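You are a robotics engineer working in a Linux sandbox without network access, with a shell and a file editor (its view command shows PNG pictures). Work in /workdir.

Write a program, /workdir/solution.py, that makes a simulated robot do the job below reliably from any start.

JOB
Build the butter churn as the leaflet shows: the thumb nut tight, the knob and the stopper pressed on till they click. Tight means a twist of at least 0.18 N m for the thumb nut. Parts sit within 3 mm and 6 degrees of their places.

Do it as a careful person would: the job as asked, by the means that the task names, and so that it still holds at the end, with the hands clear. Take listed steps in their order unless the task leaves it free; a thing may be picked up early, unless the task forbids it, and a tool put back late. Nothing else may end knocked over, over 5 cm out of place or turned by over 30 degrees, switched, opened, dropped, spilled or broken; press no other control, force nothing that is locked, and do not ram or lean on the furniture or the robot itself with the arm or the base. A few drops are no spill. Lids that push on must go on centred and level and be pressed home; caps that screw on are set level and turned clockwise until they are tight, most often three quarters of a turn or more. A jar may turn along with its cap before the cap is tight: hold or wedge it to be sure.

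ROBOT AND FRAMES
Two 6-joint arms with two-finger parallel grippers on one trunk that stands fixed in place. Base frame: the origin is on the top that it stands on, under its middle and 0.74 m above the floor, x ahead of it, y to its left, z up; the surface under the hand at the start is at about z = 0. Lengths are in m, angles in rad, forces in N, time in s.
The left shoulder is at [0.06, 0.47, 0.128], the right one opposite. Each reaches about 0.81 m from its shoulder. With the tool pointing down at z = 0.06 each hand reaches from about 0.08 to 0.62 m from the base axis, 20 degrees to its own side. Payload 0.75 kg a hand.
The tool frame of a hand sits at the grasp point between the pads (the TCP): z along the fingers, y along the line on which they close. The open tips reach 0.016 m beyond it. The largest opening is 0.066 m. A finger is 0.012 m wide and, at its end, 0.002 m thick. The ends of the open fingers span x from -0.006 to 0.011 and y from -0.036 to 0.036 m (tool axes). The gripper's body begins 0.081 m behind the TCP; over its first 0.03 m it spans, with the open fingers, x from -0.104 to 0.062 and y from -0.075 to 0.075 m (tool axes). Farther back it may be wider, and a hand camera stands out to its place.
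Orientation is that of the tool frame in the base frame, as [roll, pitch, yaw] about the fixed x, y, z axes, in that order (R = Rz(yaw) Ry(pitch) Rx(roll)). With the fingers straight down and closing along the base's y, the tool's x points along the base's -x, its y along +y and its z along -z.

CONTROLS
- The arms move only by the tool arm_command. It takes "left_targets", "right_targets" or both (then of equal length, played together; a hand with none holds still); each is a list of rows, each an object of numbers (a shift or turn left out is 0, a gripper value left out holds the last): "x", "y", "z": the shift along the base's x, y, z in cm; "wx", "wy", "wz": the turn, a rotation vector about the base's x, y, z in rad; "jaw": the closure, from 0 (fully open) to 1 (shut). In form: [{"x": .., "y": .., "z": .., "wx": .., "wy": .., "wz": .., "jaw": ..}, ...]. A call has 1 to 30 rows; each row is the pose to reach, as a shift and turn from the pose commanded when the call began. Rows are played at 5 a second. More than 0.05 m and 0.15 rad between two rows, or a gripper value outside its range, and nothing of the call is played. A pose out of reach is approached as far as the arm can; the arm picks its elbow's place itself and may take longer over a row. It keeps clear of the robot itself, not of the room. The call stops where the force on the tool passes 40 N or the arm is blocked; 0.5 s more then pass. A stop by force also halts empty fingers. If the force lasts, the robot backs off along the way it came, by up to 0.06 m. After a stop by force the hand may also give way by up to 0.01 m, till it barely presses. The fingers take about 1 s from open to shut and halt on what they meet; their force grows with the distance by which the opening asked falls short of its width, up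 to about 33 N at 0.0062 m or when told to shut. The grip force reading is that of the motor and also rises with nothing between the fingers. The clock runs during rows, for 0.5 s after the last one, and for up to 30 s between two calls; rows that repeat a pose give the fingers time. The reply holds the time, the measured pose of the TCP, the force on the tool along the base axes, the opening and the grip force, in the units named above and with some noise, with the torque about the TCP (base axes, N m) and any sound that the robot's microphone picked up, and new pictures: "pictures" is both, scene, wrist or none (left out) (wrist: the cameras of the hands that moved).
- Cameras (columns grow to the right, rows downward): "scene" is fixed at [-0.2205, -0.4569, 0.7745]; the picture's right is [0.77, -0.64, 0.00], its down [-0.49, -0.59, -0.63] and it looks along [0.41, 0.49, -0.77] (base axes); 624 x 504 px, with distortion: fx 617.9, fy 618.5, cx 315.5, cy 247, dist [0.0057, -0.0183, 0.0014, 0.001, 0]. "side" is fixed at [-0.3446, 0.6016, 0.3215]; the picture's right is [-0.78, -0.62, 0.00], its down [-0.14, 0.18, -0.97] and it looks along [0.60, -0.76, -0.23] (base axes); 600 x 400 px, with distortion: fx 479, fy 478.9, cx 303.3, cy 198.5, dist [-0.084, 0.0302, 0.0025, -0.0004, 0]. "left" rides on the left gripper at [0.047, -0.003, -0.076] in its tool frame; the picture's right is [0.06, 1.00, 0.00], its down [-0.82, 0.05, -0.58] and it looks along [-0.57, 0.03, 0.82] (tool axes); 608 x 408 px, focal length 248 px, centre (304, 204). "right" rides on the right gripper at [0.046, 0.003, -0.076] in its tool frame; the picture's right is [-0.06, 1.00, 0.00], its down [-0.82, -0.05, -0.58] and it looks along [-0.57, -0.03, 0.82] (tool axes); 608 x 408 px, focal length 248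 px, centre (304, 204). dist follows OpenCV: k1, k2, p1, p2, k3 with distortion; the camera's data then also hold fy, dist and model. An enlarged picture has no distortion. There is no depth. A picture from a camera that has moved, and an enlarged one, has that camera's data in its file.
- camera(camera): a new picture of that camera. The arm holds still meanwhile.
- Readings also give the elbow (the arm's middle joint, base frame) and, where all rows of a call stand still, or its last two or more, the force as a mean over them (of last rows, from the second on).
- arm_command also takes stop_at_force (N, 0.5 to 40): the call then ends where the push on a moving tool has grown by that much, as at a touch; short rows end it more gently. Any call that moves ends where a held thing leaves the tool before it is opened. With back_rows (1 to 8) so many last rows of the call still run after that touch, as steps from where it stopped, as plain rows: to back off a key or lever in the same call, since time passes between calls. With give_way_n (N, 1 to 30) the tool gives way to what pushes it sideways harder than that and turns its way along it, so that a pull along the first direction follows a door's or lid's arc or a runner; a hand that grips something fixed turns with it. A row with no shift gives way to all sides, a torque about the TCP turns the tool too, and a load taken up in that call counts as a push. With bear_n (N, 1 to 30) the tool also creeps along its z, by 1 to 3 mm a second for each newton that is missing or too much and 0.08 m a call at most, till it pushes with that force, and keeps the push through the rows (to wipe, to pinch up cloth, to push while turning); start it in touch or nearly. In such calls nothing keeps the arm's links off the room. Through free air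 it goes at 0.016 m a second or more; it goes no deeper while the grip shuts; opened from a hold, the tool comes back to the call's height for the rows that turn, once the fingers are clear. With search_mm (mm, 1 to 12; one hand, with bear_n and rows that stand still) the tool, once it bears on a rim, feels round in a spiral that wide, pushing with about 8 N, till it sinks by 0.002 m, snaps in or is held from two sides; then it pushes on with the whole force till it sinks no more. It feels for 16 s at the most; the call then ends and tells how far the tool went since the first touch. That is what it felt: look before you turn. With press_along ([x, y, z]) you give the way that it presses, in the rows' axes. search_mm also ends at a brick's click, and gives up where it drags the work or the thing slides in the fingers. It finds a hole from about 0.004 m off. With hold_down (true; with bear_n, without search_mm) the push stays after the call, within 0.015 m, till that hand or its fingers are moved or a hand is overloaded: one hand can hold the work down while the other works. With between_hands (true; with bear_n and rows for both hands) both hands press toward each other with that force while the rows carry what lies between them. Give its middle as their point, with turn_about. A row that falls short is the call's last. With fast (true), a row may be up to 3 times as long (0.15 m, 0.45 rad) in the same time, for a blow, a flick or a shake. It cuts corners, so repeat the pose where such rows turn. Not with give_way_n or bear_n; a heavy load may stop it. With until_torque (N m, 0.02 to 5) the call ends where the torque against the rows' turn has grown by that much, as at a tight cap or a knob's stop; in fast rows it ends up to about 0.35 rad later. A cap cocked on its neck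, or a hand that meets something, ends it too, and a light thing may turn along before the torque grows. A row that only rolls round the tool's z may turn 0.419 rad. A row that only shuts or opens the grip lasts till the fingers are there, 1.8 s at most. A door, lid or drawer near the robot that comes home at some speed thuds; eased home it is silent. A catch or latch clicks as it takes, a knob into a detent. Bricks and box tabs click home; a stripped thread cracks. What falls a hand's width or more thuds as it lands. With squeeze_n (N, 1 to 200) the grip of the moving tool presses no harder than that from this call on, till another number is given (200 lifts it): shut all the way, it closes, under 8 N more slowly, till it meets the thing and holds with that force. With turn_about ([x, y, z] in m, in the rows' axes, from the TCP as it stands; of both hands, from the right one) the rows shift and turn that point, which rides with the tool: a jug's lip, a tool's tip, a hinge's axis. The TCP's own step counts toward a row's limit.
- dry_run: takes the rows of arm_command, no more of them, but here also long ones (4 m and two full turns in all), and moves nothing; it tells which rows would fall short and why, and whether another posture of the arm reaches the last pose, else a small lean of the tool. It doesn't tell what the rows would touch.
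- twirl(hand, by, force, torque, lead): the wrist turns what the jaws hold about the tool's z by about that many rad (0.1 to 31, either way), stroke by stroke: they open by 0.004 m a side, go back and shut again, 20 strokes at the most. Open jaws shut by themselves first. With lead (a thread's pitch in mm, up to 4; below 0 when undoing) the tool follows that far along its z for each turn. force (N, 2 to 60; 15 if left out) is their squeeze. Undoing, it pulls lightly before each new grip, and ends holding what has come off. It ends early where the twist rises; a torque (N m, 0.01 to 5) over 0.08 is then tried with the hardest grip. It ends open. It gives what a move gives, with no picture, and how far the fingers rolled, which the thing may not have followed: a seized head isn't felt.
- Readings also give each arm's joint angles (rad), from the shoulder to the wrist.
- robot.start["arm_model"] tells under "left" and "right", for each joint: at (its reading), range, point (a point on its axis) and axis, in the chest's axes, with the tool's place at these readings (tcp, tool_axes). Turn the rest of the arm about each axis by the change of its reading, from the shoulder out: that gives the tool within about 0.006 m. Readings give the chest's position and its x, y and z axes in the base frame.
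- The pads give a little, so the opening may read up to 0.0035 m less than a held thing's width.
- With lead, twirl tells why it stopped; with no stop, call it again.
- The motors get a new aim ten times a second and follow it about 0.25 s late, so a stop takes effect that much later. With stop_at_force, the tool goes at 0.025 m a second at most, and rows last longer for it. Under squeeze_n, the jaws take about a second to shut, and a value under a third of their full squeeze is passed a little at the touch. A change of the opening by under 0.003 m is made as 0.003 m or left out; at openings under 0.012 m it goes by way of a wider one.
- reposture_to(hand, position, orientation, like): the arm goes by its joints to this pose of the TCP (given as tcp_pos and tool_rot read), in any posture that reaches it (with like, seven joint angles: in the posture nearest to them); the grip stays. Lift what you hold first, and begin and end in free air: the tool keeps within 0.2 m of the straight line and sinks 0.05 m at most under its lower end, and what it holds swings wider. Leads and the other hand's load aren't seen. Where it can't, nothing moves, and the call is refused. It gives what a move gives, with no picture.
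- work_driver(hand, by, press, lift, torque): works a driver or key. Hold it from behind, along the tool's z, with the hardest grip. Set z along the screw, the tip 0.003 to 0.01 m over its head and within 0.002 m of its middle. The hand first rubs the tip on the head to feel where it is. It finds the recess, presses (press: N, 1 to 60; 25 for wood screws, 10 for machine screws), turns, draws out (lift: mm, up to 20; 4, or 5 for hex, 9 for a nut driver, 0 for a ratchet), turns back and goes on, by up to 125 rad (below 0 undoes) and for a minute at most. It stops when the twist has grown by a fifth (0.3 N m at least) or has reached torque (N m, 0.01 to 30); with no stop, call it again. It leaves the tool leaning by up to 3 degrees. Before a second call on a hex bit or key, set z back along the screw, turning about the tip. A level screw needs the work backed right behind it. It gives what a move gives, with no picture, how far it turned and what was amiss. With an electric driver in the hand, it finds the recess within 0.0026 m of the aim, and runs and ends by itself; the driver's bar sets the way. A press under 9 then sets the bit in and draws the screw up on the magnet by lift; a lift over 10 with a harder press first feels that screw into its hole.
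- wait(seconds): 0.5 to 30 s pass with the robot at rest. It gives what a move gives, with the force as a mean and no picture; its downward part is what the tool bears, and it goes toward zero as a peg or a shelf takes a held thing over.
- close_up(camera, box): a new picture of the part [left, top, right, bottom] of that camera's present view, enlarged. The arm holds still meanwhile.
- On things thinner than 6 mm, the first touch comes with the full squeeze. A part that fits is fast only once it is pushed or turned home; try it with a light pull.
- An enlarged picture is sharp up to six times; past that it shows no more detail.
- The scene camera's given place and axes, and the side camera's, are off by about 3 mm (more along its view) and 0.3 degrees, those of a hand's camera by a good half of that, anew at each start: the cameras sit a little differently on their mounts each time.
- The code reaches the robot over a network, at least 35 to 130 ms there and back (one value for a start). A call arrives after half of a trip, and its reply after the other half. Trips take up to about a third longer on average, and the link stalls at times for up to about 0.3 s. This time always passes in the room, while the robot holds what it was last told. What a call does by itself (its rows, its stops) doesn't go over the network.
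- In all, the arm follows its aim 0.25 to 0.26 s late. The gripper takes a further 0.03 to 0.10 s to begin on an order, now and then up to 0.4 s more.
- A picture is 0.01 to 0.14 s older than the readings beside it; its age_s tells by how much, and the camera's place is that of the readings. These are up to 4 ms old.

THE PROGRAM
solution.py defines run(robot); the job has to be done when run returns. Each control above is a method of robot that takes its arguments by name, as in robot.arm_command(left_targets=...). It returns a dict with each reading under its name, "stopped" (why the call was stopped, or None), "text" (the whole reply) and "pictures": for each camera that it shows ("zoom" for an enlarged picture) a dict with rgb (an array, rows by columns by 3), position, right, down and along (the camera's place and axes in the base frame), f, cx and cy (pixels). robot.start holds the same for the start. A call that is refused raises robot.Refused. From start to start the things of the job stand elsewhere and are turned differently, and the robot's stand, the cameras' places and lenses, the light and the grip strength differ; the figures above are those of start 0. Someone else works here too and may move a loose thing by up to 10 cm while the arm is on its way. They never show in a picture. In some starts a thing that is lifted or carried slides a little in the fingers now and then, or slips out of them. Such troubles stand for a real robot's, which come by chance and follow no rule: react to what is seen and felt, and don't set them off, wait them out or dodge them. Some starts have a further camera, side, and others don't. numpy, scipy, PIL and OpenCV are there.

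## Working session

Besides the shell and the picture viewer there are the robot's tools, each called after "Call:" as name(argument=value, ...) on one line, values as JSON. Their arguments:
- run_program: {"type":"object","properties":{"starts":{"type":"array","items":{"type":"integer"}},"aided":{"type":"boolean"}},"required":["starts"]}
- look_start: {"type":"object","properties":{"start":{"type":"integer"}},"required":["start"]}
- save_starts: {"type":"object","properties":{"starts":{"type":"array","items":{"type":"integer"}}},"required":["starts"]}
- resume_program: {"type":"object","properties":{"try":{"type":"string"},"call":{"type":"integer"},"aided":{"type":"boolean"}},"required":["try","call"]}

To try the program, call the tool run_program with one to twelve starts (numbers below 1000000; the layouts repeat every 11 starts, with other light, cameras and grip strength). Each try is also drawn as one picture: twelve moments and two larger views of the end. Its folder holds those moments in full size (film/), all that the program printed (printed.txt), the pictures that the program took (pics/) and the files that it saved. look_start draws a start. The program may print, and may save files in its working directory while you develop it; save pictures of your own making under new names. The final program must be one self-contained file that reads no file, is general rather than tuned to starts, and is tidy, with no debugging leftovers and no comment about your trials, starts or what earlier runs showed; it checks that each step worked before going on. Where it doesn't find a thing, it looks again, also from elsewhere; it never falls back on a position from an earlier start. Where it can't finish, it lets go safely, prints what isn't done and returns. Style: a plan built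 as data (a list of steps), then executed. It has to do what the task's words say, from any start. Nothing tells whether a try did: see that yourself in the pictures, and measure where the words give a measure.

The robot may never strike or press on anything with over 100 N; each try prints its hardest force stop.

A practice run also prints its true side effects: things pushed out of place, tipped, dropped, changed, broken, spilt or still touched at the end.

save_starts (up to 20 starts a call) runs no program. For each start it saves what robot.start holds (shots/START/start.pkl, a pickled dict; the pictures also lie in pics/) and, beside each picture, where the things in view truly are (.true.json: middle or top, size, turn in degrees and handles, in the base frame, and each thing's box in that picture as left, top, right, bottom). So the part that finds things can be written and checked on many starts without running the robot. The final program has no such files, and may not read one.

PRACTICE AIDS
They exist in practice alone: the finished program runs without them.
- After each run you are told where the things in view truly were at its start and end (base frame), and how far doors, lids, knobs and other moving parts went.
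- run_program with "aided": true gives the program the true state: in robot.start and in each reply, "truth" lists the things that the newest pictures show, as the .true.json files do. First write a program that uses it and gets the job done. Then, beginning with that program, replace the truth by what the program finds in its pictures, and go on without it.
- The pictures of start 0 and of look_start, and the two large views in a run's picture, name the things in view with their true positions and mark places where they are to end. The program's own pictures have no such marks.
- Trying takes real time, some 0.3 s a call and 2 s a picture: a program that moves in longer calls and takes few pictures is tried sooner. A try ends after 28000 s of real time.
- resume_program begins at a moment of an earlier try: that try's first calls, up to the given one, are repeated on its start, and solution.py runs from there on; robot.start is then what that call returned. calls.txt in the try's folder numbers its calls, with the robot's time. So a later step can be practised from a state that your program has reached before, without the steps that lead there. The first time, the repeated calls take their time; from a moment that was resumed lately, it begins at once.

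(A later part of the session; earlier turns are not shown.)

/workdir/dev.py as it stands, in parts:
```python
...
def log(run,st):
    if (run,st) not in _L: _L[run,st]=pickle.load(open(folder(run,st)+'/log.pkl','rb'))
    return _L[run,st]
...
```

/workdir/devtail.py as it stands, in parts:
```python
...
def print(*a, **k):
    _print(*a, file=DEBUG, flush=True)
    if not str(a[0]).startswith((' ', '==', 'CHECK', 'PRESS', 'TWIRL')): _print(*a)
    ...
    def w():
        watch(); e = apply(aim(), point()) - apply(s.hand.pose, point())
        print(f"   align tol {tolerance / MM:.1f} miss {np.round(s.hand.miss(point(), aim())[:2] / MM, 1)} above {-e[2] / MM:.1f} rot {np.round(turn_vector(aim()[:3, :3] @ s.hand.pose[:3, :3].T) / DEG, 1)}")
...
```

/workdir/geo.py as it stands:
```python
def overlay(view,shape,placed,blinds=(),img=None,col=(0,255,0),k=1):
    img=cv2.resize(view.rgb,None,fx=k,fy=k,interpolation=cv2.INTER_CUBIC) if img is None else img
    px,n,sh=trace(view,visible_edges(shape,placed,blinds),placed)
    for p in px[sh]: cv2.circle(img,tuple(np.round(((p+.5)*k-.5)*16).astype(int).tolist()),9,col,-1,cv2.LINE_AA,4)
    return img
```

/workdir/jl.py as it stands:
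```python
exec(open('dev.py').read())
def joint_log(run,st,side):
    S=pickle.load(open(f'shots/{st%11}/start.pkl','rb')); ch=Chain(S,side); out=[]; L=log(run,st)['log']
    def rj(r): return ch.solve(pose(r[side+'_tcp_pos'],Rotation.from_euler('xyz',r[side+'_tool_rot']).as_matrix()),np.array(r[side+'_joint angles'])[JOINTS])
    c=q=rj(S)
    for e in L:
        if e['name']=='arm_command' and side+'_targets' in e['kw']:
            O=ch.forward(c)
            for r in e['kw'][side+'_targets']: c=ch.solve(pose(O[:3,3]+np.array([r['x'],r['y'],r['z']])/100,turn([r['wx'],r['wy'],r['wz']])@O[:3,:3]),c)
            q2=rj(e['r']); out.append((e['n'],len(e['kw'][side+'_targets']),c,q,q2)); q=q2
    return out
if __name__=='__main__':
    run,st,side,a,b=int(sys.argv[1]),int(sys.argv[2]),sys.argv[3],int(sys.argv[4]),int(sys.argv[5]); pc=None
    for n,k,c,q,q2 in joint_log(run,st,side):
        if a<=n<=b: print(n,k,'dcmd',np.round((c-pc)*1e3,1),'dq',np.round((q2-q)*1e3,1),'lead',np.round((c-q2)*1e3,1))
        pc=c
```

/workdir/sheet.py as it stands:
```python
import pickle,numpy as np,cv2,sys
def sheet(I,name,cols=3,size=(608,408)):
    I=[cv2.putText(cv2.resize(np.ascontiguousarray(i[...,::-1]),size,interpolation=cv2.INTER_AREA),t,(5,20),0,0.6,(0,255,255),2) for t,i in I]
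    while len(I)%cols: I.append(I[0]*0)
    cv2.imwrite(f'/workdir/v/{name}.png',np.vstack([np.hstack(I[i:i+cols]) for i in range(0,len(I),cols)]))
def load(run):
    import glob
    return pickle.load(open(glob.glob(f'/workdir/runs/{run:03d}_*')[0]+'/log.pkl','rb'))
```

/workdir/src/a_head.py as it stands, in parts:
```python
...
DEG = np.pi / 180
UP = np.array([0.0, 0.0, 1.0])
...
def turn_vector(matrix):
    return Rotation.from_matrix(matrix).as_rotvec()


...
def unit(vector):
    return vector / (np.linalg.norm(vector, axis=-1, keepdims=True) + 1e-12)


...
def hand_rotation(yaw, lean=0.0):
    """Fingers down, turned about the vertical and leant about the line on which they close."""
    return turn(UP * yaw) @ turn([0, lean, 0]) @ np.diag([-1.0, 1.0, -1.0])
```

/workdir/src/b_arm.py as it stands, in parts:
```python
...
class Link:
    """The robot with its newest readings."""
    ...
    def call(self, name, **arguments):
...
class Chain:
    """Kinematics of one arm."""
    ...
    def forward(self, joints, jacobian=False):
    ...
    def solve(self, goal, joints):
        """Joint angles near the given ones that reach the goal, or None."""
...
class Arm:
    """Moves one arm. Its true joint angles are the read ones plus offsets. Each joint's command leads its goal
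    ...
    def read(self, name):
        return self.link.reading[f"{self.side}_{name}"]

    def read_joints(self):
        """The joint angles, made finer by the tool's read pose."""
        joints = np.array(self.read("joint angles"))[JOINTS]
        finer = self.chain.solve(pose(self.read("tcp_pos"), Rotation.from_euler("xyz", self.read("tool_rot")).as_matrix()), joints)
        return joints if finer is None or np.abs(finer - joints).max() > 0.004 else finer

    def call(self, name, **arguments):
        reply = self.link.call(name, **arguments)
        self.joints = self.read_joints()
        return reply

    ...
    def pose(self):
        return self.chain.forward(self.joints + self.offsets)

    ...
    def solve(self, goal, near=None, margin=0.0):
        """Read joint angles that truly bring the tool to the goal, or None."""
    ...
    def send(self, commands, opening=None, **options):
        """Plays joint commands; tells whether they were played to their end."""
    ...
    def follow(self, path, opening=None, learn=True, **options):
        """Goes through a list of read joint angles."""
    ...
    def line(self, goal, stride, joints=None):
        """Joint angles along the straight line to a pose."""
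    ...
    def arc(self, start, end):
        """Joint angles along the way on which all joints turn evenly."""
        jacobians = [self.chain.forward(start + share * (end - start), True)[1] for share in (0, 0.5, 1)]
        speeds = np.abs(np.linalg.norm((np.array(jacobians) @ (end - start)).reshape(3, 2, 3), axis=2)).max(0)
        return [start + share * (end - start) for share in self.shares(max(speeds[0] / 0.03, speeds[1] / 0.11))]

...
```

```bash
cd /workdir && python3 jl.py 13 9 right 58 74; python3 jl.py 13 9 left 104 162 | cut -c1-170
```

```text
58 11 dcmd [  -6.9   12.8  292.8    6.9 -294.6    1.3] dq [  -4.7  -11.6  291.9    6.2 -283.     2.7] lead [-8.8  2.8  2.  14.4 -6.7 -5. ]
59 1 dcmd [  3.4 -16.8  -6.4   2.6  -9.    2.2] dq [ -0.7   1.1   0.2   7.5 -11.4   0.4] lead [ -4.6 -15.   -4.6   9.5  -4.3  -3.2]
60 1 dcmd [-0.7  1.1  0.2 -8.7 14.7  1.3] dq [ 1.2 -0.8  2.1 -8.5  5.5  1.4] lead [ -6.5 -13.1  -6.6   9.2   4.9  -3.3]
61 1 dcmd [  1.2  -0.8   2.1   6.4 -16.    0.4] dq [-0.7 -0.6  0.7  1.4 -3.7  3.2] lead [ -4.7 -13.3  -5.2  14.2  -7.4  -6. ]
62 1 dcmd [-0.7 -0.6  0.7  1.9 -1.5  3.2] dq [ 0.4 -0.3  0.1  0.   0.2  0.4] lead [ -5.8 -13.6  -4.5  16.1  -9.2  -3.2]
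63 1 dcmd [ 0.4 -0.3  0.1  0.6 -1.3  0.5] dq [-0.2  1.2 -1.9  0.5 -4.3 -0.2] lead [ -5.2 -15.1  -2.5  16.1  -6.1  -2.5]
64 1 dcmd [-0.2  1.2 -1.9  0.9 14.9 -0.1] dq [ 1.2 -1.1  1.1  6.8  2.3  2.1] lead [ -6.5 -12.8  -5.5  10.2   6.5  -4.7]
66 1 dcmd [  0.7  -2.1   4.6  -9.5 -17.2   6.2] dq [-1.2  0.5  0.3 -1.8 -1.3  2.1] lead [ -4.6 -15.5  -1.2   2.6  -9.4  -0.7]
67 1 dcmd [-0.7  1.6 -3.3 -2.4  8.3 -2.9] dq [ 0.3 -0.9  0.7 -4.2 -3.2  1. ] lead [ -5.7 -13.   -5.2   4.4   2.1  -4.6]
68 1 dcmd [ 0.3 -0.9  0.7  3.2  6.   0.5] dq [-0.3 -0.2  0.3 -0.  -0.1 -0.3] lead [ -5.1 -13.7  -4.8   7.6   8.2  -3.8]
69 1 dcmd [-0.3 -0.2  0.3  0.4  1.5 -0.3] dq [-0.5  0.1 -0.6  1.2 10.2 -0.9] lead [ -4.8 -14.   -3.8   6.8  -0.6  -3.3]
70 1 dcmd [ -0.5   0.1  -0.6   0.8 -16.1  -0.9] dq [ 0.5  1.  -1.  -1.7 -7.8  1.9] lead [ -5.9 -14.9  -3.4   9.3  -8.8  -6. ]
71 1 dcmd [ 0.5  1.  -1.  -0.7 14.2  1.8] dq [-0.1 -0.8  0.4 -0.   0.3 -0.2] lead [ -5.2 -13.2  -4.9   8.6   5.1  -4.1]
73 4 dcmd [ 0.5 36.8  2.2 -1.4 -8.3 -1.6] dq [ 0.3 18.1 -0.1 -2.6  0.1 -0.5] lead [-5.1  5.6 -2.6  9.9 -3.3 -5.3]
105 8 dcmd [  99.6  108.9 -160.    -8.7    0.4   84.4] dq [  95.4  120.1 -178.4   -6.8   11.6   82.5] lead [ -2.1 -17.5  24.2  14.3 -33.7  -9.4]
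106 1 dcmd [ -3.4 -13.2   4.6  18.8   9.2   3.5] dq [ 3.7  1.9 -5.6  9.6  7.8  5.9] lead [ -9.2 -32.7  34.4  23.5 -32.3 -11.8]
107 1 dcmd [  3.9  -0.8  -0.2 -19.3   2.   -7.5] dq [  0.5  -1.4  -1.3 -11.    9.7  -1.3] lead [ -5.9 -32.   35.5  15.1 -40.1 -18. ]
108 1 dcmd [  0.5  -1.4  -1.3   3.4 -13.1  -9. ] dq [ -0.    1.3  -3.2   0.5 -15.5  -8.1] lead [ -5.3 -34.7  37.5  18.1 -37.7 -18.8]
109 1 dcmd [-0.   1.3 -3.2 -4.4 15.  11.5] dq [-0.3  0.  -0.5 -1.9  9.4  0.8] lead [ -5.  -33.5  34.8  15.6 -32.   -8.1]
110 1 dcmd [-0.3  0.  -0.5 10.   2.7  0.4] dq [ 0.4 -0.4 -8.6  1.  13.4  4.3] lead [ -5.8 -33.1  42.9  24.6 -42.7 -12.1]
112 2 dcmd [  1.9  26.9 -17.5  -5.7   8.3  -0.9] dq [-0.3 11.5 -3.6  0.2  0.4 -0.2] lead [ -3.6 -17.7  28.9  18.7 -34.8 -12.7]
113 1 dcmd [ -1.8 -14.7   5.3   7.3  -8.7  52.4] dq [ -0.4   4.5 -12.2   5.9   4.9  48. ] lead [ -5.  -37.   46.5  20.1 -48.4  -8.4]
114 1 dcmd [ -0.4   4.5 -12.2 -11.1  10.5  -4.9] dq [ 0.3  0.4 -4.2 -5.7  3.3  1.4] lead [ -5.6 -32.8  38.5  14.7 -41.2 -14.7]
115 1 dcmd [ 0.3  0.4 -4.2  8.7  4.2  7.2] dq [-0.1 -0.6 -5.3  1.5  4.5  1.2] lead [ -5.3 -31.8  39.6  21.9 -41.5  -8.8]
116 1 dcmd [-0.1 -0.6 -5.3 -3.7  4.8  1.2] dq [-0.1 -0.1 -9.5 -0.2  7.6  0.2] lead [ -5.3 -32.3  43.8  18.4 -44.3  -7.8]
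117 1 dcmd [-0.1 -0.1 -9.5  0.2  7.1  1.1] dq [  0.7   0.1 -10.3  -0.1   9.8   3. ] lead [ -6.  -32.5  44.6  18.7 -47.   -9.7]
118 1 dcmd [  0.7   0.1 -10.3  -1.6   7.1   1.8] dq [ 0.5  0.5 -2.5 -1.4  0.3  7.7] lead [ -5.9 -32.9  36.8  18.6 -40.1 -15.6]
120 2 dcmd [  6.3 -45.8  93.3 -12.5 -82.7 -34.7] dq [  3.2 -19.4  81.9  -8.3 -77.4 -32.6] lead [ -2.8 -59.3  48.2  14.5 -45.4 -17.7]
121 2 dcmd [-3.1 -7.1 -7.9  3.9  2.1  4. ] dq [  0.  -10.6   7.8   1.   -6.9  -0.3] lead [ -5.9 -55.8  32.5  17.4 -36.4 -13.4]
122 1 dcmd [ 0.6 17.4  2.4 -6.4  9.5  6.7] dq [ 0.3  1.1 -2.1 -2.4  9.2  7.2] lead [ -5.6 -39.5  37.   13.3 -36.  -13.9]
124 6 dcmd [  -5.8  -28.5  131.6   17.8 -110.1  -66.2] dq [  -2.8  -11.8  127.6    8.8 -107.1  -58.1] lead [ -8.6 -56.3  41.   22.3 -39.  -22. ]
125 1 dcmd [ 3.1 17.2 -6.8  1.9 -1.6  3.4] dq [ -0.2  -0.5   5.3   2.4 -13.3   0.4] lead [ -5.3 -38.7  29.   21.8 -27.2 -18.9]
126 1 dcmd [-0.2 -0.5  5.3 -3.7  7.2  5.9] dq [ 0.9  0.2 -0.3 -0.8  9.1  0.9] lead [ -6.4 -39.3  34.5  18.9 -29.1 -13.9]
127 1 dcmd [ 0.9  0.2 -0.3 -6.2 -6.1 -4.5] dq [-0.1 -0.1  0.3 -2.6  1.5  1.2] lead [ -5.4 -39.   34.   15.3 -36.7 -19.6]
128 1 dcmd [-0.1 -0.1  0.2  8.6 -2.2  0.8] dq [ 0.4 -0.7  1.   3.6 -0.7 -0.3] lead [ -5.9 -38.5  33.2  20.3 -38.2 -18.5]
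129 1 dcmd [ 0.4 -0.7  1.  -9.2 -2.7 -4.1] dq [-0.4  0.3 -0.8  0.2  0.6 -7. ] lead [ -5.1 -39.4  35.   10.9 -41.6 -15.6]
130 1 dcmd [-0.4  0.3 -0.8 -0.8 -1.4 -3.5] dq [-0.2 -0.1 -0.  -2.6 -1.7  0.3] lead [ -5.3 -39.   34.2  12.7 -41.3 -19.4]
132 3 dcmd [ 2.5 33.1 -8.1  1.   9.   7.8] dq [ 2.1  6.5  1.4 -5.3 -0.   3. ] lead [ -4.8 -12.5  24.7  19.1 -32.3 -14.5]
134 2 dcmd [  0.9 -50.9   2.   -3.9   2.    1.1] dq [-0.3  0.6 -9.4 -2.8  8.7  0.2] lead [ -3.7 -64.   36.1  17.9 -39.  -13.6]
135 2 dcmd [-1.8 -3.7 -1.8 -1.4  2.3 -2.1] dq [-0.4 -9.4 -1.9 -1.4  3.  -0.5] lead [ -5.1 -58.3  36.2  17.9 -39.7 -15.3]
136 1 dcmd [-0.4 16.1 -1.9  9.9 -4.7 -1.3] dq [ 1.  -0.1 -0.1  7.7 -9.7 -0. ] lead [ -6.5 -42.2  34.4  20.1 -34.7 -16.6]
137 1 dcmd [  1.   -0.1  -0.1 -10.5   9.3   5.1] dq [-0.1 -0.2  1.  -4.4  5.1  0.4] lead [ -5.4 -42.   33.3  14.1 -30.6 -11.8]
138 1 dcmd [-0.1 -0.2  1.   8.6 -4.1 -3.6] dq [ 0.2 -1.1  0.8  3.8  0.5  1.6] lead [ -5.7 -41.1  33.5  18.9 -35.2 -17. ]
139 1 dcmd [ 0.2 -1.1  0.8 -8.5 -4.1  1.2] dq [-0.2 -0.4  0.6 -1.2 -1.8 -0. ] lead [ -5.3 -41.9  33.7  11.5 -37.4 -15.8]
141 1 dcmd [ 1.3 25.7 -5.6  4.2  6.9  1.7] dq [ 1.3  0.2  1.7 -3.2 -1.2  1.3] lead [ -5.3 -16.4  26.4  19.  -29.3 -15.4]
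142 1 dcmd [-0.2  2.2  7.9 -3.2 -4.7  0.1] dq [-0.1  0.9  2.7 -2.1 -3.2 -0.6] lead [ -5.4 -15.1  31.6  17.8 -30.9 -14.7]
143 1 dcmd [  1.  -21.2  -1.3  -7.   -0.8  -1. ] dq [ 0.4  1.8 -2.6 -7.2  8.  -0.3] lead [ -4.8 -38.2  32.9  18.  -39.6 -15.4]
144 1 dcmd [-0.6  0.6  1.4 10.8 -4.7 -4.5] dq [ 0.4 -1.   5.4  5.8 -8.6 -1.3] lead [ -5.9 -36.6  28.9  23.1 -35.8 -18.6]
145 1 dcmd [ 0.4 -1.   5.4 -3.2 -4.6  2.3] dq [ 0.1  0.2  4.9  0.2 -6.8 -2.9] lead [ -5.6 -37.8  29.4  19.7 -33.6 -13.4]
146 1 dcmd [ 0.1  0.2  4.9 -0.1 -3.5 -2.5] dq [ 1.2 -0.5  7.2  0.  -6.8 -0.3] lead [ -6.7 -37.1  27.1  19.6 -30.3 -15.6]
147 1 dcmd [ 1.2 -0.5  7.2 -6.  -5.3 -0.5] dq [ 0.  -0.   0.3  0.  -0.3 -0.1] lead [ -5.5 -37.6  34.   13.5 -35.3 -16. ]
148 1 dcmd [-0.  -0.   0.3 -1.1 -1.5 -0.1] dq [-0.1 -0.4  0.7  0.  -0.2 -0.1] lead [ -5.4 -37.2  33.7  12.5 -36.5 -15.9]
150 2 dcmd [  1.4 -25.7  -5.6   3.8   7.8   2.9] dq [-0.3 -6.1 -1.8  0.1 10.   1.4] lead [ -3.8 -56.8  29.9  16.1 -38.8 -14.5]
151 1 dcmd [-1.7 19.8  4.5 -4.2 -8.7 -7.1] dq [  1.8  -4.6   7.5  -6.4 -19.8  -1.2] lead [ -7.3 -32.4  26.8  18.3 -27.6 -20.3]
153 1 dcmd [ 2.9 -0.7  0.6 -0.3  9.7  8.4] dq [ 2.1 -0.1  0.1 -0.8  9.   1. ] lead [ -6.5 -33.1  27.4  18.8 -26.9 -12.9]
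154 1 dcmd [  1.1  -3.9   7.   -5.8 -13.3  -8.8] dq [ 1.1 -0.1  0.7 -6.7 -1.2 -0.8] lead [ -6.6 -36.8  33.6  19.7 -39.  -20.8]
155 1 dcmd [ 1.1 -0.1  0.7  6.3 -5.4 -1.4] dq [  0.2  -0.2   7.3   2.1 -14.6  -1.4] lead [ -5.7 -36.8  27.1  23.9 -29.8 -20.8]
156 1 dcmd [ 0.2 -0.2  7.3 -7.4 -4.2  3.3] dq [ 0.3  0.3  1.2  0.  -1.5 -0.1] lead [ -5.8 -37.2  33.1  16.4 -32.5 -17.5]
157 1 dcmd [ 0.3  0.3  1.2 -1.2 -1.3 -0. ] dq [-1.1 -0.9  6.3  0.5 -1.7 -1.4] lead [ -4.4 -36.1  28.   14.7 -32.1 -16.1]
158 1 dcmd [-1.1 -0.9  6.3  5.5 -6.  -5.8] dq [ 0.9  0.3  1.9 -0.1 -2.3  0.4] lead [ -6.4 -37.2  32.4  20.3 -35.8 -22.3]
160 1 dcmd [ 2.2 28.3 -3.6 -2.4  8.   6.6] dq [ 0.4  1.8  1.7 -0.3  1.1  1.5] lead [ -4.6 -10.7  27.2  18.3 -28.9 -17.2]
162 10 dcmd [   1.6   27.8  174.9   15.7 -191.8  -47.4] dq [   0.7   22.9  173.9   15.1 -192.4  -43. ] lead [ -3.7  -5.8  28.2  18.9 -28.4 -21.6]
```

```bash
cd /workdir && python3 - <<'E'
import pickle,numpy as np
np.set_printoptions(suppress=True,linewidth=200,precision=2)
D=pickle.load(open('runs/012_start9/log.pkl','rb'))
for s in('left','right'):
    X=[];Y=[]
    for a,b in zip(D[4:],D[5:]):
        if isinstance(b[0],tuple) and b[0][0]=='rand':
            X.append(np.r_[b[2][s][0]-a[2][s][0],b[2][s][0]-a[2][s][1]]); Y.append(b[2][s][1]-a[2][s][1])
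    X=np.array(X)*1e3;Y=np.array(Y)*1e3; A=np.c_[X[:,6:],np.ones(len(X))]
    c=np.linalg.lstsq(A,Y,rcond=None)[0]; print(s,D[5][2][s][1]); print(c.T); R=Y-A@c; print('res',R.std(0)); print(np.corrcoef(R.T))
E
python3 - <<'E'
exec(open('/workdir/dev.py').read())
for e in log(13,9)['log']:
    if 112<=e['n']<=118 and e['name']=='arm_command': r=e['r']; print(e['n'],r['clock'],r['left_joint angles'],r['left_tcp_pos'],r['left_tool_rot'],{k:round(v,4) for k,v in e['kw']['left_targets'][-1].items()})
E
```

```text
left [0.47 0.48 0.95 0.16 2.07 0.53]
[[ 0.54 -0.01  0.01  0.01  0.01 -0.03 -0.09]
 [-0.01  0.17  0.03 -0.    0.06 -0.    3.88]
 [-0.01  0.04  0.17  0.   -0.01  0.11  2.13]
 [-0.08 -0.    0.02  0.64 -0.05 -0.01 -0.63]
 [-0.03 -0.06  0.13 -0.12  0.65 -0.03 -1.41]
 [ 0.   -0.02 -0.01  0.04 -0.06  0.58 -0.95]]
res [1.62 3.04 2.36 1.71 3.02 2.24]
[[ 1.   -0.09  0.29 -0.45 -0.33  0.27]
 [-0.09  1.   -0.08  0.08  0.22 -0.04]
 [ 0.29 -0.08  1.   -0.   -0.68  0.08]
 [-0.45  0.08 -0.    1.    0.02  0.19]
 [-0.33  0.22 -0.68  0.02  1.   -0.06]
 [ 0.27 -0.04  0.08  0.19 -0.06  1.  ]]
right [1.19 0.41 1.21 0.17 1.68 1.21]
[[ 0.44  0.   -0.02  0.01  0.01 -0.03 -0.34]
 [-0.17  0.22  0.    0.04  0.08 -0.1   4.47]
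 [ 0.04  0.01  0.28 -0.06  0.04  0.15  2.7 ]
 [ 0.03 -0.01 -0.05  0.64  0.04  0.02 -2.23]
 [-0.01 -0.03 -0.02  0.02  0.52 -0.09 -1.23]
 [ 0.07 -0.02 -0.07  0.01 -0.01  0.54 -1.07]]
res [1.36 3.76 2.68 2.04 2.8  2.26]
[[ 1.   -0.1   0.18 -0.4  -0.11  0.35]
 [-0.1   1.   -0.35  0.01  0.31 -0.08]
 [ 0.18 -0.35  1.    0.03 -0.68 -0.09]
 [-0.4   0.01  0.03  1.   -0.02 -0.13]
 [-0.11  0.31 -0.68 -0.02  1.    0.16]
 [ 0.35 -0.08 -0.09 -0.13  0.16  1.  ]]
112 95.0 [1.223, 0.534, 0.0, 0.881, 0.232, 1.541, 2.241] [0.2, -0.0497, 0.2112] [-3.138, -0.295, -2.138] {'x': 0.118, 'y': -0.3065, 'z': -0.9127, 'wx': 0.0183, 'wy': 0.0002, 'wz': -0.004}
113 95.8 [1.223, 0.538, 0.0, 0.871, 0.236, 1.545, 2.29] [0.1995, -0.0511, 0.2129] [3.129, -0.301, -2.089] {'x': -0.0507, 'y': 0.0189, 'z': 0.6833, 'wx': -0.0108, 'wy': 0.0158, 'wz': 0.0523}
114 96.6 [1.223, 0.538, 0.0, 0.867, 0.23, 1.546, 2.29] [0.2004, -0.0508, 0.2137] [3.133, -0.297, -2.089] {'x': 0.2244, 'y': 0.0602, 'z': 0.0695, 'wx': 0.0055, 'wy': -0.0112, 'wz': -0.0051}
115 97.3 [1.223, 0.538, 0.0, 0.86, 0.232, 1.552, 2.292] [0.2001, -0.0507, 0.2157] [3.133, -0.299, -2.089] {'x': -0.1831, 'y': -0.0392, 'z': 0.1453, 'wx': -0.0016, 'wy': 0.0101, 'wz': 0.004}
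116 98.1 [1.223, 0.538, 0.0, 0.85, 0.232, 1.56, 2.292] [0.2001, -0.0505, 0.2186] [3.135, -0.3, -2.091] {'x': 0.0629, 'y': 0.0477, 'z': 0.1739, 'wx': 0.0003, 'wy': -0.0037, 'wz': 0.0006}
117 98.8 [1.223, 0.538, 0.0, 0.841, 0.232, 1.571, 2.293] [0.1996, -0.0501, 0.2216] [3.135, -0.3, -2.091] {'x': -0.0053, 'y': 0.0089, 'z': 0.2954, 'wx': -0.0023, 'wy': -0.0008, 'wz': -0.0007}
118 99.6 [1.223, 0.538, 0.0, 0.84, 0.232, 1.571, 2.3] [0.1997, -0.0504, 0.2221] [3.135, -0.3, -2.084] {'x': -0.0071, 'y': -0.0011, 'z': 0.3058, 'wx': -0.0022, 'wy': -0.0024, 'wz': -0.0004}
```

```bash
cd /workdir && cat src/a_head.py src/b_arm.py > solution.py && cat >> solution.py <<'E'

import pickle
def run(robot):
    np.set_printoptions(suppress=True,linewidth=200)
    L=Link(robot); A={s:Arm(L,s) for s in('left','right')}; D=[]
    def rec(tag,a):
        a.joints=a.read_joints(); D.append((tag,L.reading['clock'],a.command.copy(),a.joints.copy()))
        if isinstance(tag,str): print(tag,np.round((a.command-a.joints)*1e3),np.round(a.joints,2))
    def sync(a):
        T=a.chain.forward(a.command); q=a.joints
        r=L.call('reposture_to',hand=a.side,position=T[:3,3].tolist(),orientation=Rotation.from_matrix(T[:3,:3]).as_euler('xyz').tolist(),like=np.insert(a.joints,2,0).tolist())
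        rec('sync',a); print('  moved',np.round((a.joints-q)*1e3),r['clock'])
    try:
        a=A['right']; a.follow(a.arc(a.joints,a.solve(pose([.2,-.3,.24],hand_rotation(0,12*DEG)))))
        a=A['left']; rec('start',a)
        for T in (pose([.2,.25,.24],hand_rotation(-50*DEG,18*DEG)),pose([.2,-.05,.215],hand_rotation(58*DEG,18*DEG))):
            a.follow(a.arc(a.joints,a.solve(T))); rec('arc',a)
        def stairs(j,h,n):
            for sign in(1,-1,-1,1):
                for k in range(n):
                    a.send([a.command+sign*h*np.eye(6)[j]]); rec((j,),a)
        stairs(1,.008,5); rec('after',a)
        sync(a)
        stairs(1,.008,5); stairs(2,.004,5); stairs(4,.003,5); stairs(3,.003,5); rec('after',a)
        sync(a)
    finally: pickle.dump(D,open('log.pkl','wb'))
E
```

```text
(no output)
```

Call:
run_program(starts=[9], aided=true)

```text
start 9: the program ran to its end; ended at 88 s after 105 calls; force stops 0; side effects: none; picture: runs/014_start9/film.png
truly, at the start (base frame, m): churn pot middle [0.198, -0.051, 0.058], turned -91.0 degrees; churn shaft middle [0.263, -0.306, 0.081], turned -88.0 degrees; wooden dasher middle [0.256, 0.233, 0.016], turned -92.0 degrees; blue spacer middle [0.26, -0.196, 0.011], turned -88.0 degrees; wooden dasher middle [0.24, 0.137, 0.016], turned -92.0 degrees; churn lid middle [0.118, 0.215, 0.018], turned -92.0 degrees; white bush middle [0.206, -0.252, 0.014], turned -88.0 degrees; red crank middle [0.079, -0.252, 0.016], turned -88.0 degrees; steel washer middle [0.141, -0.316, 0.016], turned -88.0 degrees; green stopper middle [0.149, 0.117, 0.016], turned -92.0 degrees; thumb nut middle [0.141, -0.249, 0.012], turned -88.0 degrees; black knob middle [0.145, -0.192, 0.021], turned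 -88.0 degrees; napkin middle [0.315, 0.443, 0.02], its own corners [[0.324, 0.457, 0.001], [0.218, 0.387, 0.003], [0.215, 0.483, 0.008], [0.319, 0.418, 0.054]], 19% lying open; shaft tray middle [0.171, -0.253, 0.011], turned -88.0 degrees; churn leaflet middle [0.484, -0.052, 0.133], turned -95.0 degrees; spice box middle [0.306, 0.397, -0.165], turned -90.0 degrees
truly, at the end (base frame, m): churn pot middle [0.198, -0.051, 0.058], turned -91.0 degrees; churn shaft middle [0.263, -0.306, 0.081], turned -88.0 degrees; wooden dasher middle [0.256, 0.233, 0.016], turned -92.0 degrees; blue spacer middle [0.26, -0.196, 0.011], turned -88.0 degrees; wooden dasher middle [0.24, 0.137, 0.016], turned -92.0 degrees; churn lid middle [0.118, 0.215, 0.018], turned -92.0 degrees; white bush middle [0.206, -0.252, 0.014], turned -88.0 degrees; red crank middle [0.079, -0.252, 0.016], turned -88.0 degrees; steel washer middle [0.141, -0.316, 0.016], turned -88.0 degrees; green stopper middle [0.149, 0.117, 0.016], turned -92.0 degrees; thumb nut middle [0.141, -0.249, 0.012], turned -88.0 degrees; black knob middle [0.145, -0.192, 0.021], turned -88.0 degrees; shaft tray middle [0.171, -0.253, 0.011], turned -88.0 degrees; churn leaflet middle [0.484, -0.052, 0.133], turned -95.0 degrees; dasher tray middle [0.172, 0.188, 0.007], turned -92.0 degrees
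start [-0. -0.  1. -0. -0.  0.] [-0.   -0.06  1.54 -0.    1.68 -0.  ]
arc [ -1. -11.  12.   3.  -5.  -3.] [ 0.98 -0.13  1.7   0.04  1.88  0.12]
arc [ -3. -19.  27.  17. -40.  -7.] [1.22 0.57 0.86 0.23 1.56 2.25]
after [ -8. -22.  34.  17. -34. -16.] [1.22 0.57 0.85 0.23 1.55 2.26]
sync [ -3. -23.  -3.   5.   2.  -2.] [1.22 0.57 0.89 0.25 1.52 2.24]
  moved [ -6.   1.  37.  12. -36. -13.] 26.4
after [ -1. -19.  -8.   3.   2.  -3.] [1.22 0.57 0.9  0.25 1.52 2.24]
sync [ -1. -19.  -9.   3.   2.  -3.] [1.22 0.57 0.9  0.25 1.51 2.24]
  moved [ 0. -0.  0. -0. -0.  1.] 88.2
```

```bash
cd /workdir && python3 - <<'E'
import pickle,numpy as np,cv2
D=pickle.load(open('runs/014_start9/log.pkl','rb'))[2:]
W,Hh=1300,150; img=np.full((Hh*6,W,3),255,np.uint8)
c=np.array([d[2] for d in D]); q=np.array([d[3] for d in D]); x=np.linspace(10,W-10,len(c)); k=[i for i,d in enumerate(D) if d[0]=='sync'][0]
q[:k]+=q[k]-q[k-1]
for j in range(6):
    z=c[0,j]; sc=Hh*.45/(.06 if j==1 else .03)
    for g in (-.01,0,.01): cv2.line(img,(0,int(Hh*(j+.5)-g*sc)),(W,int(Hh*(j+.5)-g*sc)),(235,235,235))
    for v,cl in((c[:,j],(160,160,160)),(q[:,j],(0,0,220))):
        P=np.c_[x,Hh*(j+.5)-(v-z)*sc].astype(np.int32); cv2.polylines(img,[P],False,cl,1,cv2.LINE_AA)
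        for p in P: cv2.circle(img,tuple(p.tolist()),2,cl,-1)
    cv2.putText(img,f'j{j}',(5,Hh*j+15),0,.5,(0,0,0))
cv2.imwrite('v/a.png',img)
E
```

```text
(no output)
```

View /workdir/v/a.png

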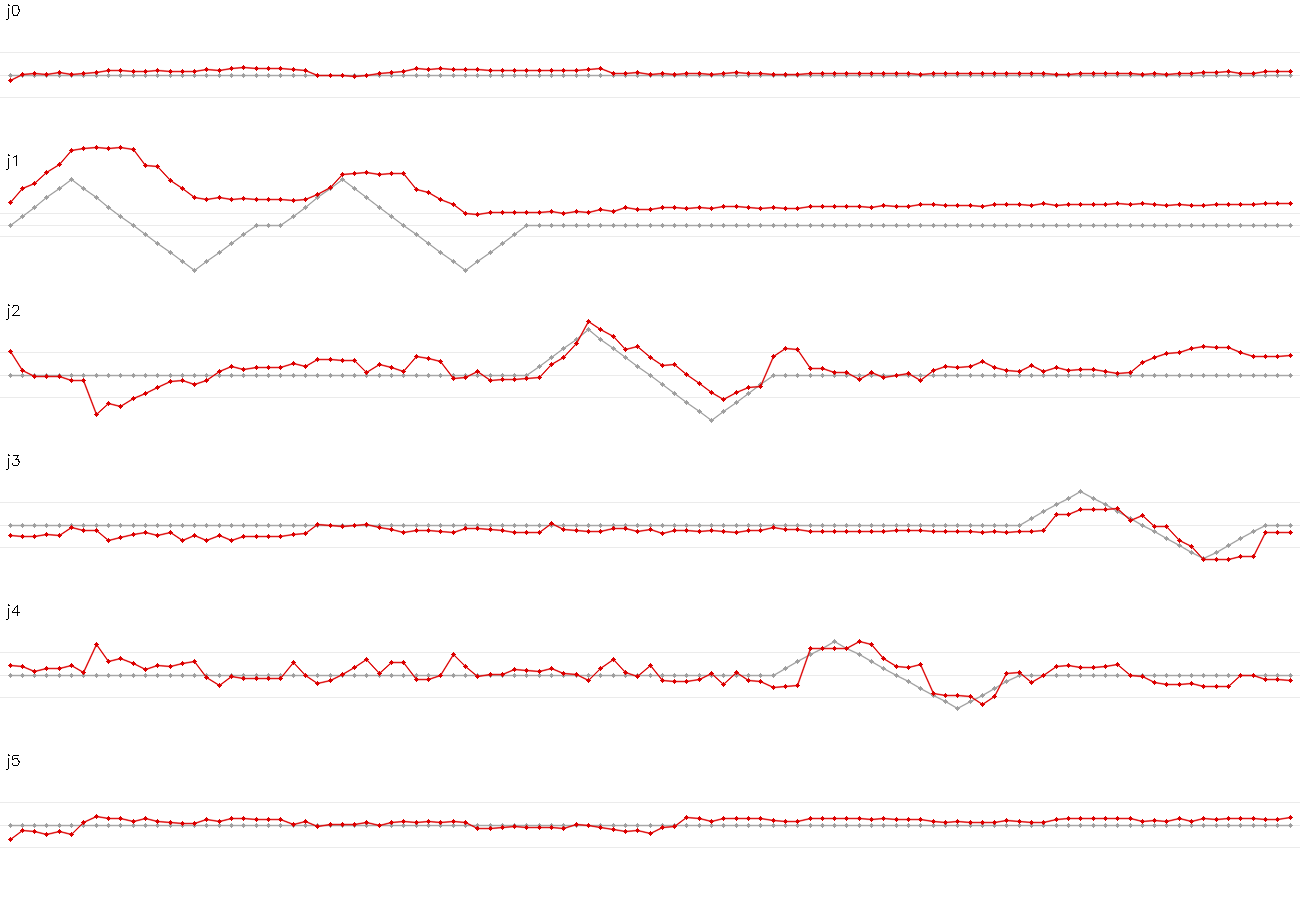

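```bash
cd /workdir && for s in 3 7; do echo "--- $s"; grep -v "^     #\|^    trim" runs/013_start$s/debug.txt | awk '/align tol 0.5/||/dip [4-9]\.|dip 1[0-9]/||/==|CHECK|lower to|PRESS|SOUND|STOP|hidden|grasp/' | cut -c1-125; done
```

```text
--- 3
== shaft #45 t 46.1 offsets [ 0.   0.1  0.3  1.3  0.6 -0.3]
   align tol 0.5 miss [ 0.3 -0.6] above 4.8 rot [-0.8  0.4  0.5]
   align tol 0.5 miss [ 0.  -0.2] above 5.3 rot [-0.7  0.9  0.3]
    dip 9.8 -> 6.6 dq [ 1 14  1  1 -4  0]
   align tol 0.5 miss [ 0.4 -0.2] above 3.9 rot [-0.4  0.9  0.2]
    dip 8.4 -> 5.0 dq [-1 12 -2  2  3 -1]
   align tol 0.5 miss [0.1 0.2] above 3.4 rot [-0.2  1.   0.4]
    dip 7.9 -> 4.6 dq [ 0 10  0  1  0  0]
   align tol 0.5 miss [0.3 0.6] above 5.4 rot [-0.3  1.4  0.3]
   align tol 0.5 miss [-1.1  0.7] above 6.4 rot [-0.2  1.6  0.4]
   align tol 0.5 miss [ 0.1 -0.1] above 6.4 rot [-0.1  1.5  0.3]
   align tol 0.5 miss [0.1 0. ] above 4.7 rot [0.2 1.6 0.1]
    dip 9.2 -> 9.8 dq [-1 23 -3 -1  1 -1]
   lower to 1.0 -> [1.2 0.2 0.7] F [2.0, 1.5, 9.7]
CHECK shaft [0.8 0.5 0.1]
   grasp yaw 30 lean 0 place yaw -0
== lower dasher #139 t 124.9 offsets [ 0.  -0.1 -0.1  3.4  1.4  0.3]
   align tol 0.5 miss [-1.2  0.1] above 3.6 rot [-0.   0.4  0.3]
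   align tol 0.5 miss [ 0.9 -1.6] above 2.9 rot [-0.2 -0.1 -1.7]
   align tol 0.5 miss [-1.6 -0. ] above 3.7 rot [0.5 0.8 3.4]
   align tol 0.5 miss [-0.5 -0.1] above 3.6 rot [ 0.1 -0.5 -1.5]
    dip 8.1 -> 4.7 dq [ 0  7  4  0 -2  0]
   align tol 0.5 miss [-0.9  0.2] above 3.9 rot [ 0.4 -0.2 -0.1]
   align tol 0.5 miss [-1.2 -0. ] above 4.1 rot [ 0.4 -0.1  0.8]
   align tol 0.5 miss [-0.9 -0.1] above 4.2 rot [ 0.5 -0.3  0.2]
   align tol 0.5 miss [-1.1 -0.5] above 3.4 rot [ 0.5 -0.3  0.2]
    dip 7.9 -> 4.1 dq [ 0  3  9  3 -5 -2]
   align tol 0.5 miss [-1.1  0.4] above 5.6 rot [1.4 0.2 0.4]
   align tol 0.5 miss [-0.4  0.3] above 4.7 rot [ 1.4 -0.2  0.5]
    dip 9.2 -> 8.5 dq [ 0 12  6 -1 -2 -1]
   lower to 35.0 -> [-0.1  2.  34.3] F [0.7, -2.8, 4.1]
CHECK lower dasher [-1.3  0.1  0.1]
   grasp yaw 330 lean 18 place yaw 58
== spacer #249 t 221.3 offsets [ 0.   0.1  0.2  1.3  0.7 -0.1]
   align tol 0.5 miss [-0.1 -0.1] above 5.9 rot [-0.4  0.6 -0.2]
    dip 10.4 -> 11.1 dq [ 1 26 -3 -1  0  2]
   lower to 22.0 -> [-0.8  0.5 22.6] F [1.8, 0.6, 4.0]
CHECK spacer [-0.1 -0.3  1.4]
   grasp yaw -60 lean 18 place yaw 0
== upper dasher #295 t 264.5 offsets [-0.   0.1 -0.1  2.7  2.2 -2.5]
   align tol 0.5 miss [-2.1  0.4] above 3.9 rot [ 0.3  0.3 -1.1]
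   align tol 0.5 miss [-0.   0.7] above 1.1 rot [ 0.9 -0.1  2.4]
   align tol 0.5 miss [-0.8 -0.1] above 6.8 rot [ 0.8 -0.3 -2.5]
   align tol 0.5 miss [-1.7  1. ] above 3.2 rot [ 1.3  0.4 -0.3]
    dip 7.7 -> 7.7 dq [ 0  9  9  2 -6  0]
   lower to 3.0 -> [-0.2  1.4  2.8] F [1.1, -1.4, 3.3]
CHECK upper dasher [-0.8  0.8 -0.6]
   grasp yaw 30 lean 18 place yaw 59
== lid #370 t 331.4 offsets [-0.   0.2 -0.2  2.6  2.3 -3. ]
   align tol 0.5 miss [-1.5  1.6] above 4.8 rot [0.5 0.5 0.1]
   align tol 0.5 miss [-1.  0.] above 5.2 rot [0.3 0.6 1.8]
   align tol 0.5 miss [-1.   0.1] above 6.7 rot [ 0.2 -0.1 -1.3]
   align tol 0.5 miss [-0.7 -0.4] above 3.6 rot [-0.3  0.1 -0.1]
    dip 8.1 -> 7.7 dq [ 1 12  4  2 -4 -2]
   lower to 1.0 -> [ 0.  -0.8  1.6] F [1.0, -1.4, 2.6]
CHECK lid [ 1.3 -0.8 -1.3]
   grasp yaw 60 lean 20 place yaw 72
== bush #433 t 388.9 offsets [ 0.   0.2  0.2  1.4  0.8 -0.1]
   align tol 0.5 miss [ 0.  -0.2] above 5.2 rot [-0.7  0.4  0.2]
    dip 9.7 -> 8.3 dq [ 0 20 -2  0 -2  0]
   align tol 0.5 miss [-0.  -0.6] above 3.9 rot [ 0.3 -0.2  0.1]
   align tol 0.5 miss [0.2 0.4] above 3.9 rot [ 0.3 -0.3 -0.5]
    dip 8.4 -> 5.3 dq [ 0 12  0  1  0  3]
   align tol 0.5 miss [0.5 0.2] above 3.9 rot [ 0.2 -0.6 -0.3]
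    dip 8.4 -> 8.3 dq [-2 19  0  2  0  0]
   lower to 1.0 -> [-0.8 -1.1  1.4] F [1.3, 2.1, 5.6]
CHECK bush [-0.3 -0.4  0.3]
   grasp yaw 0 lean 18 place yaw 0
== stopper #495 t 440.7 offsets [-0.   0.2 -0.3  2.6  2.5 -3.1]
   align tol 0.5 miss [-1.2 -1. ] above 5.0 rot [ 0.8  0.8 -0.4]
   align tol 0.5 miss [-1.   2.9] above 3.7 rot [1.3 0.7 0.1]
   align tol 0.5 miss [-0.2 -2.9] above 1.9 rot [ 0.4  0.4 -0.2]
   align tol 0.5 miss [-0.4  1.8] above -0.6 rot [ 1.4  0.5 -0.5]
   lower to 0.0 -> [0.1 1.2 0.4] F [0.9, 0.2, 9.1]
PRESS [0.07580461 1.24912509 0.38205779] clock: 492.6
PRESS [ 0.30991116 -0.28061738 -1.11260962] clock: 495.2
CHECK stopper [ 0.5  0.5 -0.5]
   grasp yaw 0 lean 18 place yaw 49
== crank #561 t 498.3 offsets [ 0.   0.1  0.1  1.4  0.9 -0.2]
--- 7
== shaft #56 t 51.3 offsets [ 0.  -0.3  0.1  5.2  0.3 -0. ]
   align tol 0.5 miss [ 0.5 -0.4] above 5.4 rot [-0.4  0.3  0.1]
   align tol 0.5 miss [0.3 0.5] above 5.2 rot [-0.1  0.6 -0.9]
   align tol 0.5 miss [ 0.  -0.6] above 2.8 rot [0.  0.6 0.8]
   align tol 0.5 miss [ 0.1 -0.4] above 2.9 rot [0.  0.7 0.6]
    dip 7.4 -> 7.7 dq [ 0 18  0 -2  1 -2]
   lower to 1.0 -> [ 0.5 -1.7  0.9] F [2.7, 2.2, 3.3]
CHECK shaft [ 0.4 -0.5  0.1]
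   grasp yaw 30 lean 0 place yaw -1
== lower dasher #110 t 100.3 offsets [ 0.  -0.1 -0.1 -0.1  0.1  0. ]
   align tol 0.5 miss [ 1.4 -0.7] above 1.3 rot [ 0.3  0.2 -4.6]
   align tol 0.5 miss [ 0.3 -0.3] above -4.3 rot [1.7 1.7 1.7]
   align tol 0.5 miss [0.8 0.2] above 4.7 rot [ 0.3 -0.1 -0.4]
   align tol 0.5 miss [1.2 0.3] above 1.8 rot [ 0.7 -0.4  1.7]
    dip 6.3 -> 6.8 dq [-2 12  0  0  4 -1]
   lower to 35.0 -> [ 0.7  1.9 39.2] F [1.3, -3.4, 5.1]
CHECK lower dasher [1.9 0.8 0.1]
   grasp yaw 30 lean 18 place yaw 57
== spacer #177 t 164.1 offsets [ 0.  -0.3  0.   5.2  0.6 -1.1]
   align tol 0.5 miss [ 0.  -0.1] above 3.5 rot [-0.2  0.  -0.1]
    dip 8.0 -> 6.0 dq [-1 14  0  1  0  0]
   align tol 0.5 miss [-0.  -0.2] above 4.9 rot [-0.5  0.2 -0.4]
    dip 9.4 -> 7.2 dq [-1 14  3  2 -5  0]
   align tol 0.5 miss [-1.4  0.5] above 4.2 rot [-0.5  0.6 -0.4]
   align tol 0.5 miss [-0.4 -0.3] above 4.9 rot [-0.8  0.4 -0.6]
   align tol 0.5 miss [-0.1  1.3] above 4.9 rot [-0.5  0.3 -0.7]
   align tol 0.5 miss [-0.4 -0. ] above 4.9 rot [-0.8  0.4 -0.5]
    dip 9.4 -> 8.0 dq [ 0 17  2  0 -5 -1]
   lower to 22.0 -> [-0.4 -0.7 22.9] F [2.1, 1.9, 4.4]
CHECK spacer [-0.4 -0.6  2.1]
   grasp yaw -60 lean 18 place yaw -1
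== upper dasher #246 t 226.5 offsets [ 0.   0.3 -0.1  0.2 -0.   0.2]
   align tol 0.5 miss [ 0.3 -0.1] above 3.5 rot [ 0.7  0.3 -0.4]
    dip 8.0 -> 4.4 dq [ -1   4   8   0 -10  -1]
   align tol 0.5 miss [0.7 0.2] above 0.9 rot [1.9 1.3 2.2]
   align tol 0.5 miss [ 0.7 -0.3] above 4.4 rot [0.1 0.1 0.2]
   align tol 0.5 miss [ 0.7 -0.1] above 4.8 rot [0.1 0.1 2. ]
   align tol 0.5 miss [ 1.3 -0.1] above 5.4 rot [-0.2 -0.5 -0.3]
    dip 9.9 -> 7.5 dq [ 1 15 -2 -4 -5 -1]
   align tol 0.5 miss [ 0.7 -0.6] above 3.6 rot [-0.1  0.  -1. ]
   align tol 0.5 miss [1.1 0. ] above 3.6 rot [ 0.2  0.2 -0. ]
   align tol 0.5 miss [1.2 0.2] above 3.4 rot [ 0.2  0.4 -4. ]
   align tol 0.5 miss [ 0.8 -0.5] above 3.6 rot [ 0.9  1.7 -2.4]
    dip 8.1 -> 5.2 dq [ 0  9  1  0 -2 -2]
   align tol 0.5 miss [-0.3 -0.1] above 7.8 rot [0.5 1.9 0.7]
   align tol 0.5 miss [ 1.  -0.3] above 5.1 rot [-0.2  0.1 -0.2]
   align tol 0.5 miss [0.6 1.3] above 5.1 rot [ 0.1  0.1 -0. ]
   align tol 0.5 miss [0.6 0. ] above 3.7 rot [-0.2  0.1  0.3]
    dip 8.2 -> 9.4 dq [-1 16  2  0 -1 -2]
   lower to 3.0 -> [0.1 0.5 3.5] F [1.9, -4.1, 4.8]
CHECK upper dasher [ 1.1 -0.6  0.3]
   grasp yaw 330 lean 18 place yaw 58
== lid #357 t 326.4 offsets [-0.   0.4 -0.2  0.2 -0.4  1.1]
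   align tol 0.5 miss [ 1.7 -0.1] above 3.0 rot [0.4 0.1 0.1]
   align tol 0.5 miss [1.2 1.2] above 3.3 rot [0.6 0.1 0.2]
   align tol 0.5 miss [ 2.1 -0.8] above 1.9 rot [ 0.3 -0.1 -0.2]
   align tol 0.5 miss [ 1.  -0.3] above 5.5 rot [ 1.   0.4 -0.3]
    dip 10.0 -> 8.8 dq [-2 15  3  0 -7 -3]
   lower to 1.0 -> [0.3 0.1 0.8] F [-0.2, -2.2, 3.0]
CHECK lid [-0.8  0.5 -1.8]
   grasp yaw 50 lean 20 place yaw 95
== bush #420 t 387.3 offsets [ 0.  -0.3  0.1  4.9  0.5 -1.2]
   align tol 0.5 miss [-0.  -0.3] above 4.4 rot [ 0.1 -0.1 -0.1]
    dip 8.9 -> 8.4 dq [-1 18  1  3 -7  0]
   align tol 0.5 miss [-0.1 -0.5] above 3.5 rot [ 0.8 -0.7 -0. ]
    dip 8.0 -> 3.3 dq [ 0  5  4  2 -7  0]
   align tol 0.5 miss [-0.3 -0.2] above 2.4 rot [ 0.  -0.2  0.3]
    dip 6.9 -> 2.8 dq [-1  5  3  2  2  1]
   align tol 0.5 miss [ 0.6 -0.5] above 2.6 rot [-0.6  0.1  0.2]
   align tol 0.5 miss [0.6 0.9] above 2.2 rot [-1.   0.6  0.3]
   align tol 0.5 miss [1.  1.1] above 0.7 rot [-1.4  1.   0.1]
   align tol 0.5 miss [0.9 0.9] above 2.2 rot [-2.   1.6  0.2]
    dip 6.7 -> 2.2 dq [-1  4  2  1 -1 -3]
   align tol 0.5 miss [1.1 0.8] above 4.9 rot [-0.6  0.5 -0.2]
   align tol 0.5 miss [1.  0.8] above 5.1 rot [-0.9  1.  -0.2]
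   align tol 0.5 miss [0.8 0. ] above 5.6 rot [-0.7  1.   0.1]
   align tol 0.5 miss [-0.4 -0.1] above 4.0 rot [-0.3  1.5 -0.2]
    dip 8.5 -> 4.2 dq [-1  9  1  1 -1  1]
the shaft is hidden
```

```bash
cd /workdir && python3 - <<'E'
exec(open('dev.py').read())
D=pickle.load(open('runs/014_start9/log.pkl','rb'))[2:]
S=pickle.load(open('shots/9/start.pkl','rb')); ch=Chain(S,'left')
c=np.array([d[2] for d in D]); q=np.array([d[3] for d in D]); k=[i for i,d in enumerate(D) if d[0]=='sync'][0]
q[:k]+=q[k]-q[k-1]
T0=ch.forward(c[0]); rad=unit((T0[:3,3]-ch.points[0])*[1,1,0]); lat=np.cross(UP,rad)
def f(j):
    T=ch.forward(j); d=T[:3,3]-T0[:3,3]; w=turn_vector(T[:3,:3]@T0[:3,:3].T); return [d@rad*1e3,d@lat*1e3,d[2]*1e3/3,w@lat*100,w@rad*200]
C=np.array([f(x) for x in c]); Q=np.array([f(x) for x in q])
W,Hh=1300,150; img=np.full((Hh*5,W,3),255,np.uint8); x=np.linspace(10,W-10,len(c))
for j,name in enumerate(('radial mm','lateral mm','z /3mm','pitch /10mrad','side tilt /5mrad')):
    sc=Hh*.45/(9 if j==2 else 5)
    for g in range(-4,5): cv2.line(img,(0,int(Hh*(j+.5)-g*sc)),(W,int(Hh*(j+.5)-g*sc)),(235,235,235))
    for v,cl in((C[:,j],(160,160,160)),(Q[:,j],(0,0,220))):
        P=np.c_[x,Hh*(j+.5)-v*sc].astype(np.int32); cv2.polylines(img,[P],False,cl,1,cv2.LINE_AA)
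        for p in P: cv2.circle(img,tuple(p.tolist()),2,cl,-1)
    cv2.putText(img,name,(5,Hh*j+15),0,.5,(0,0,0))
cv2.imwrite('v/a.png',img)
E
```

```text
(no output)
```

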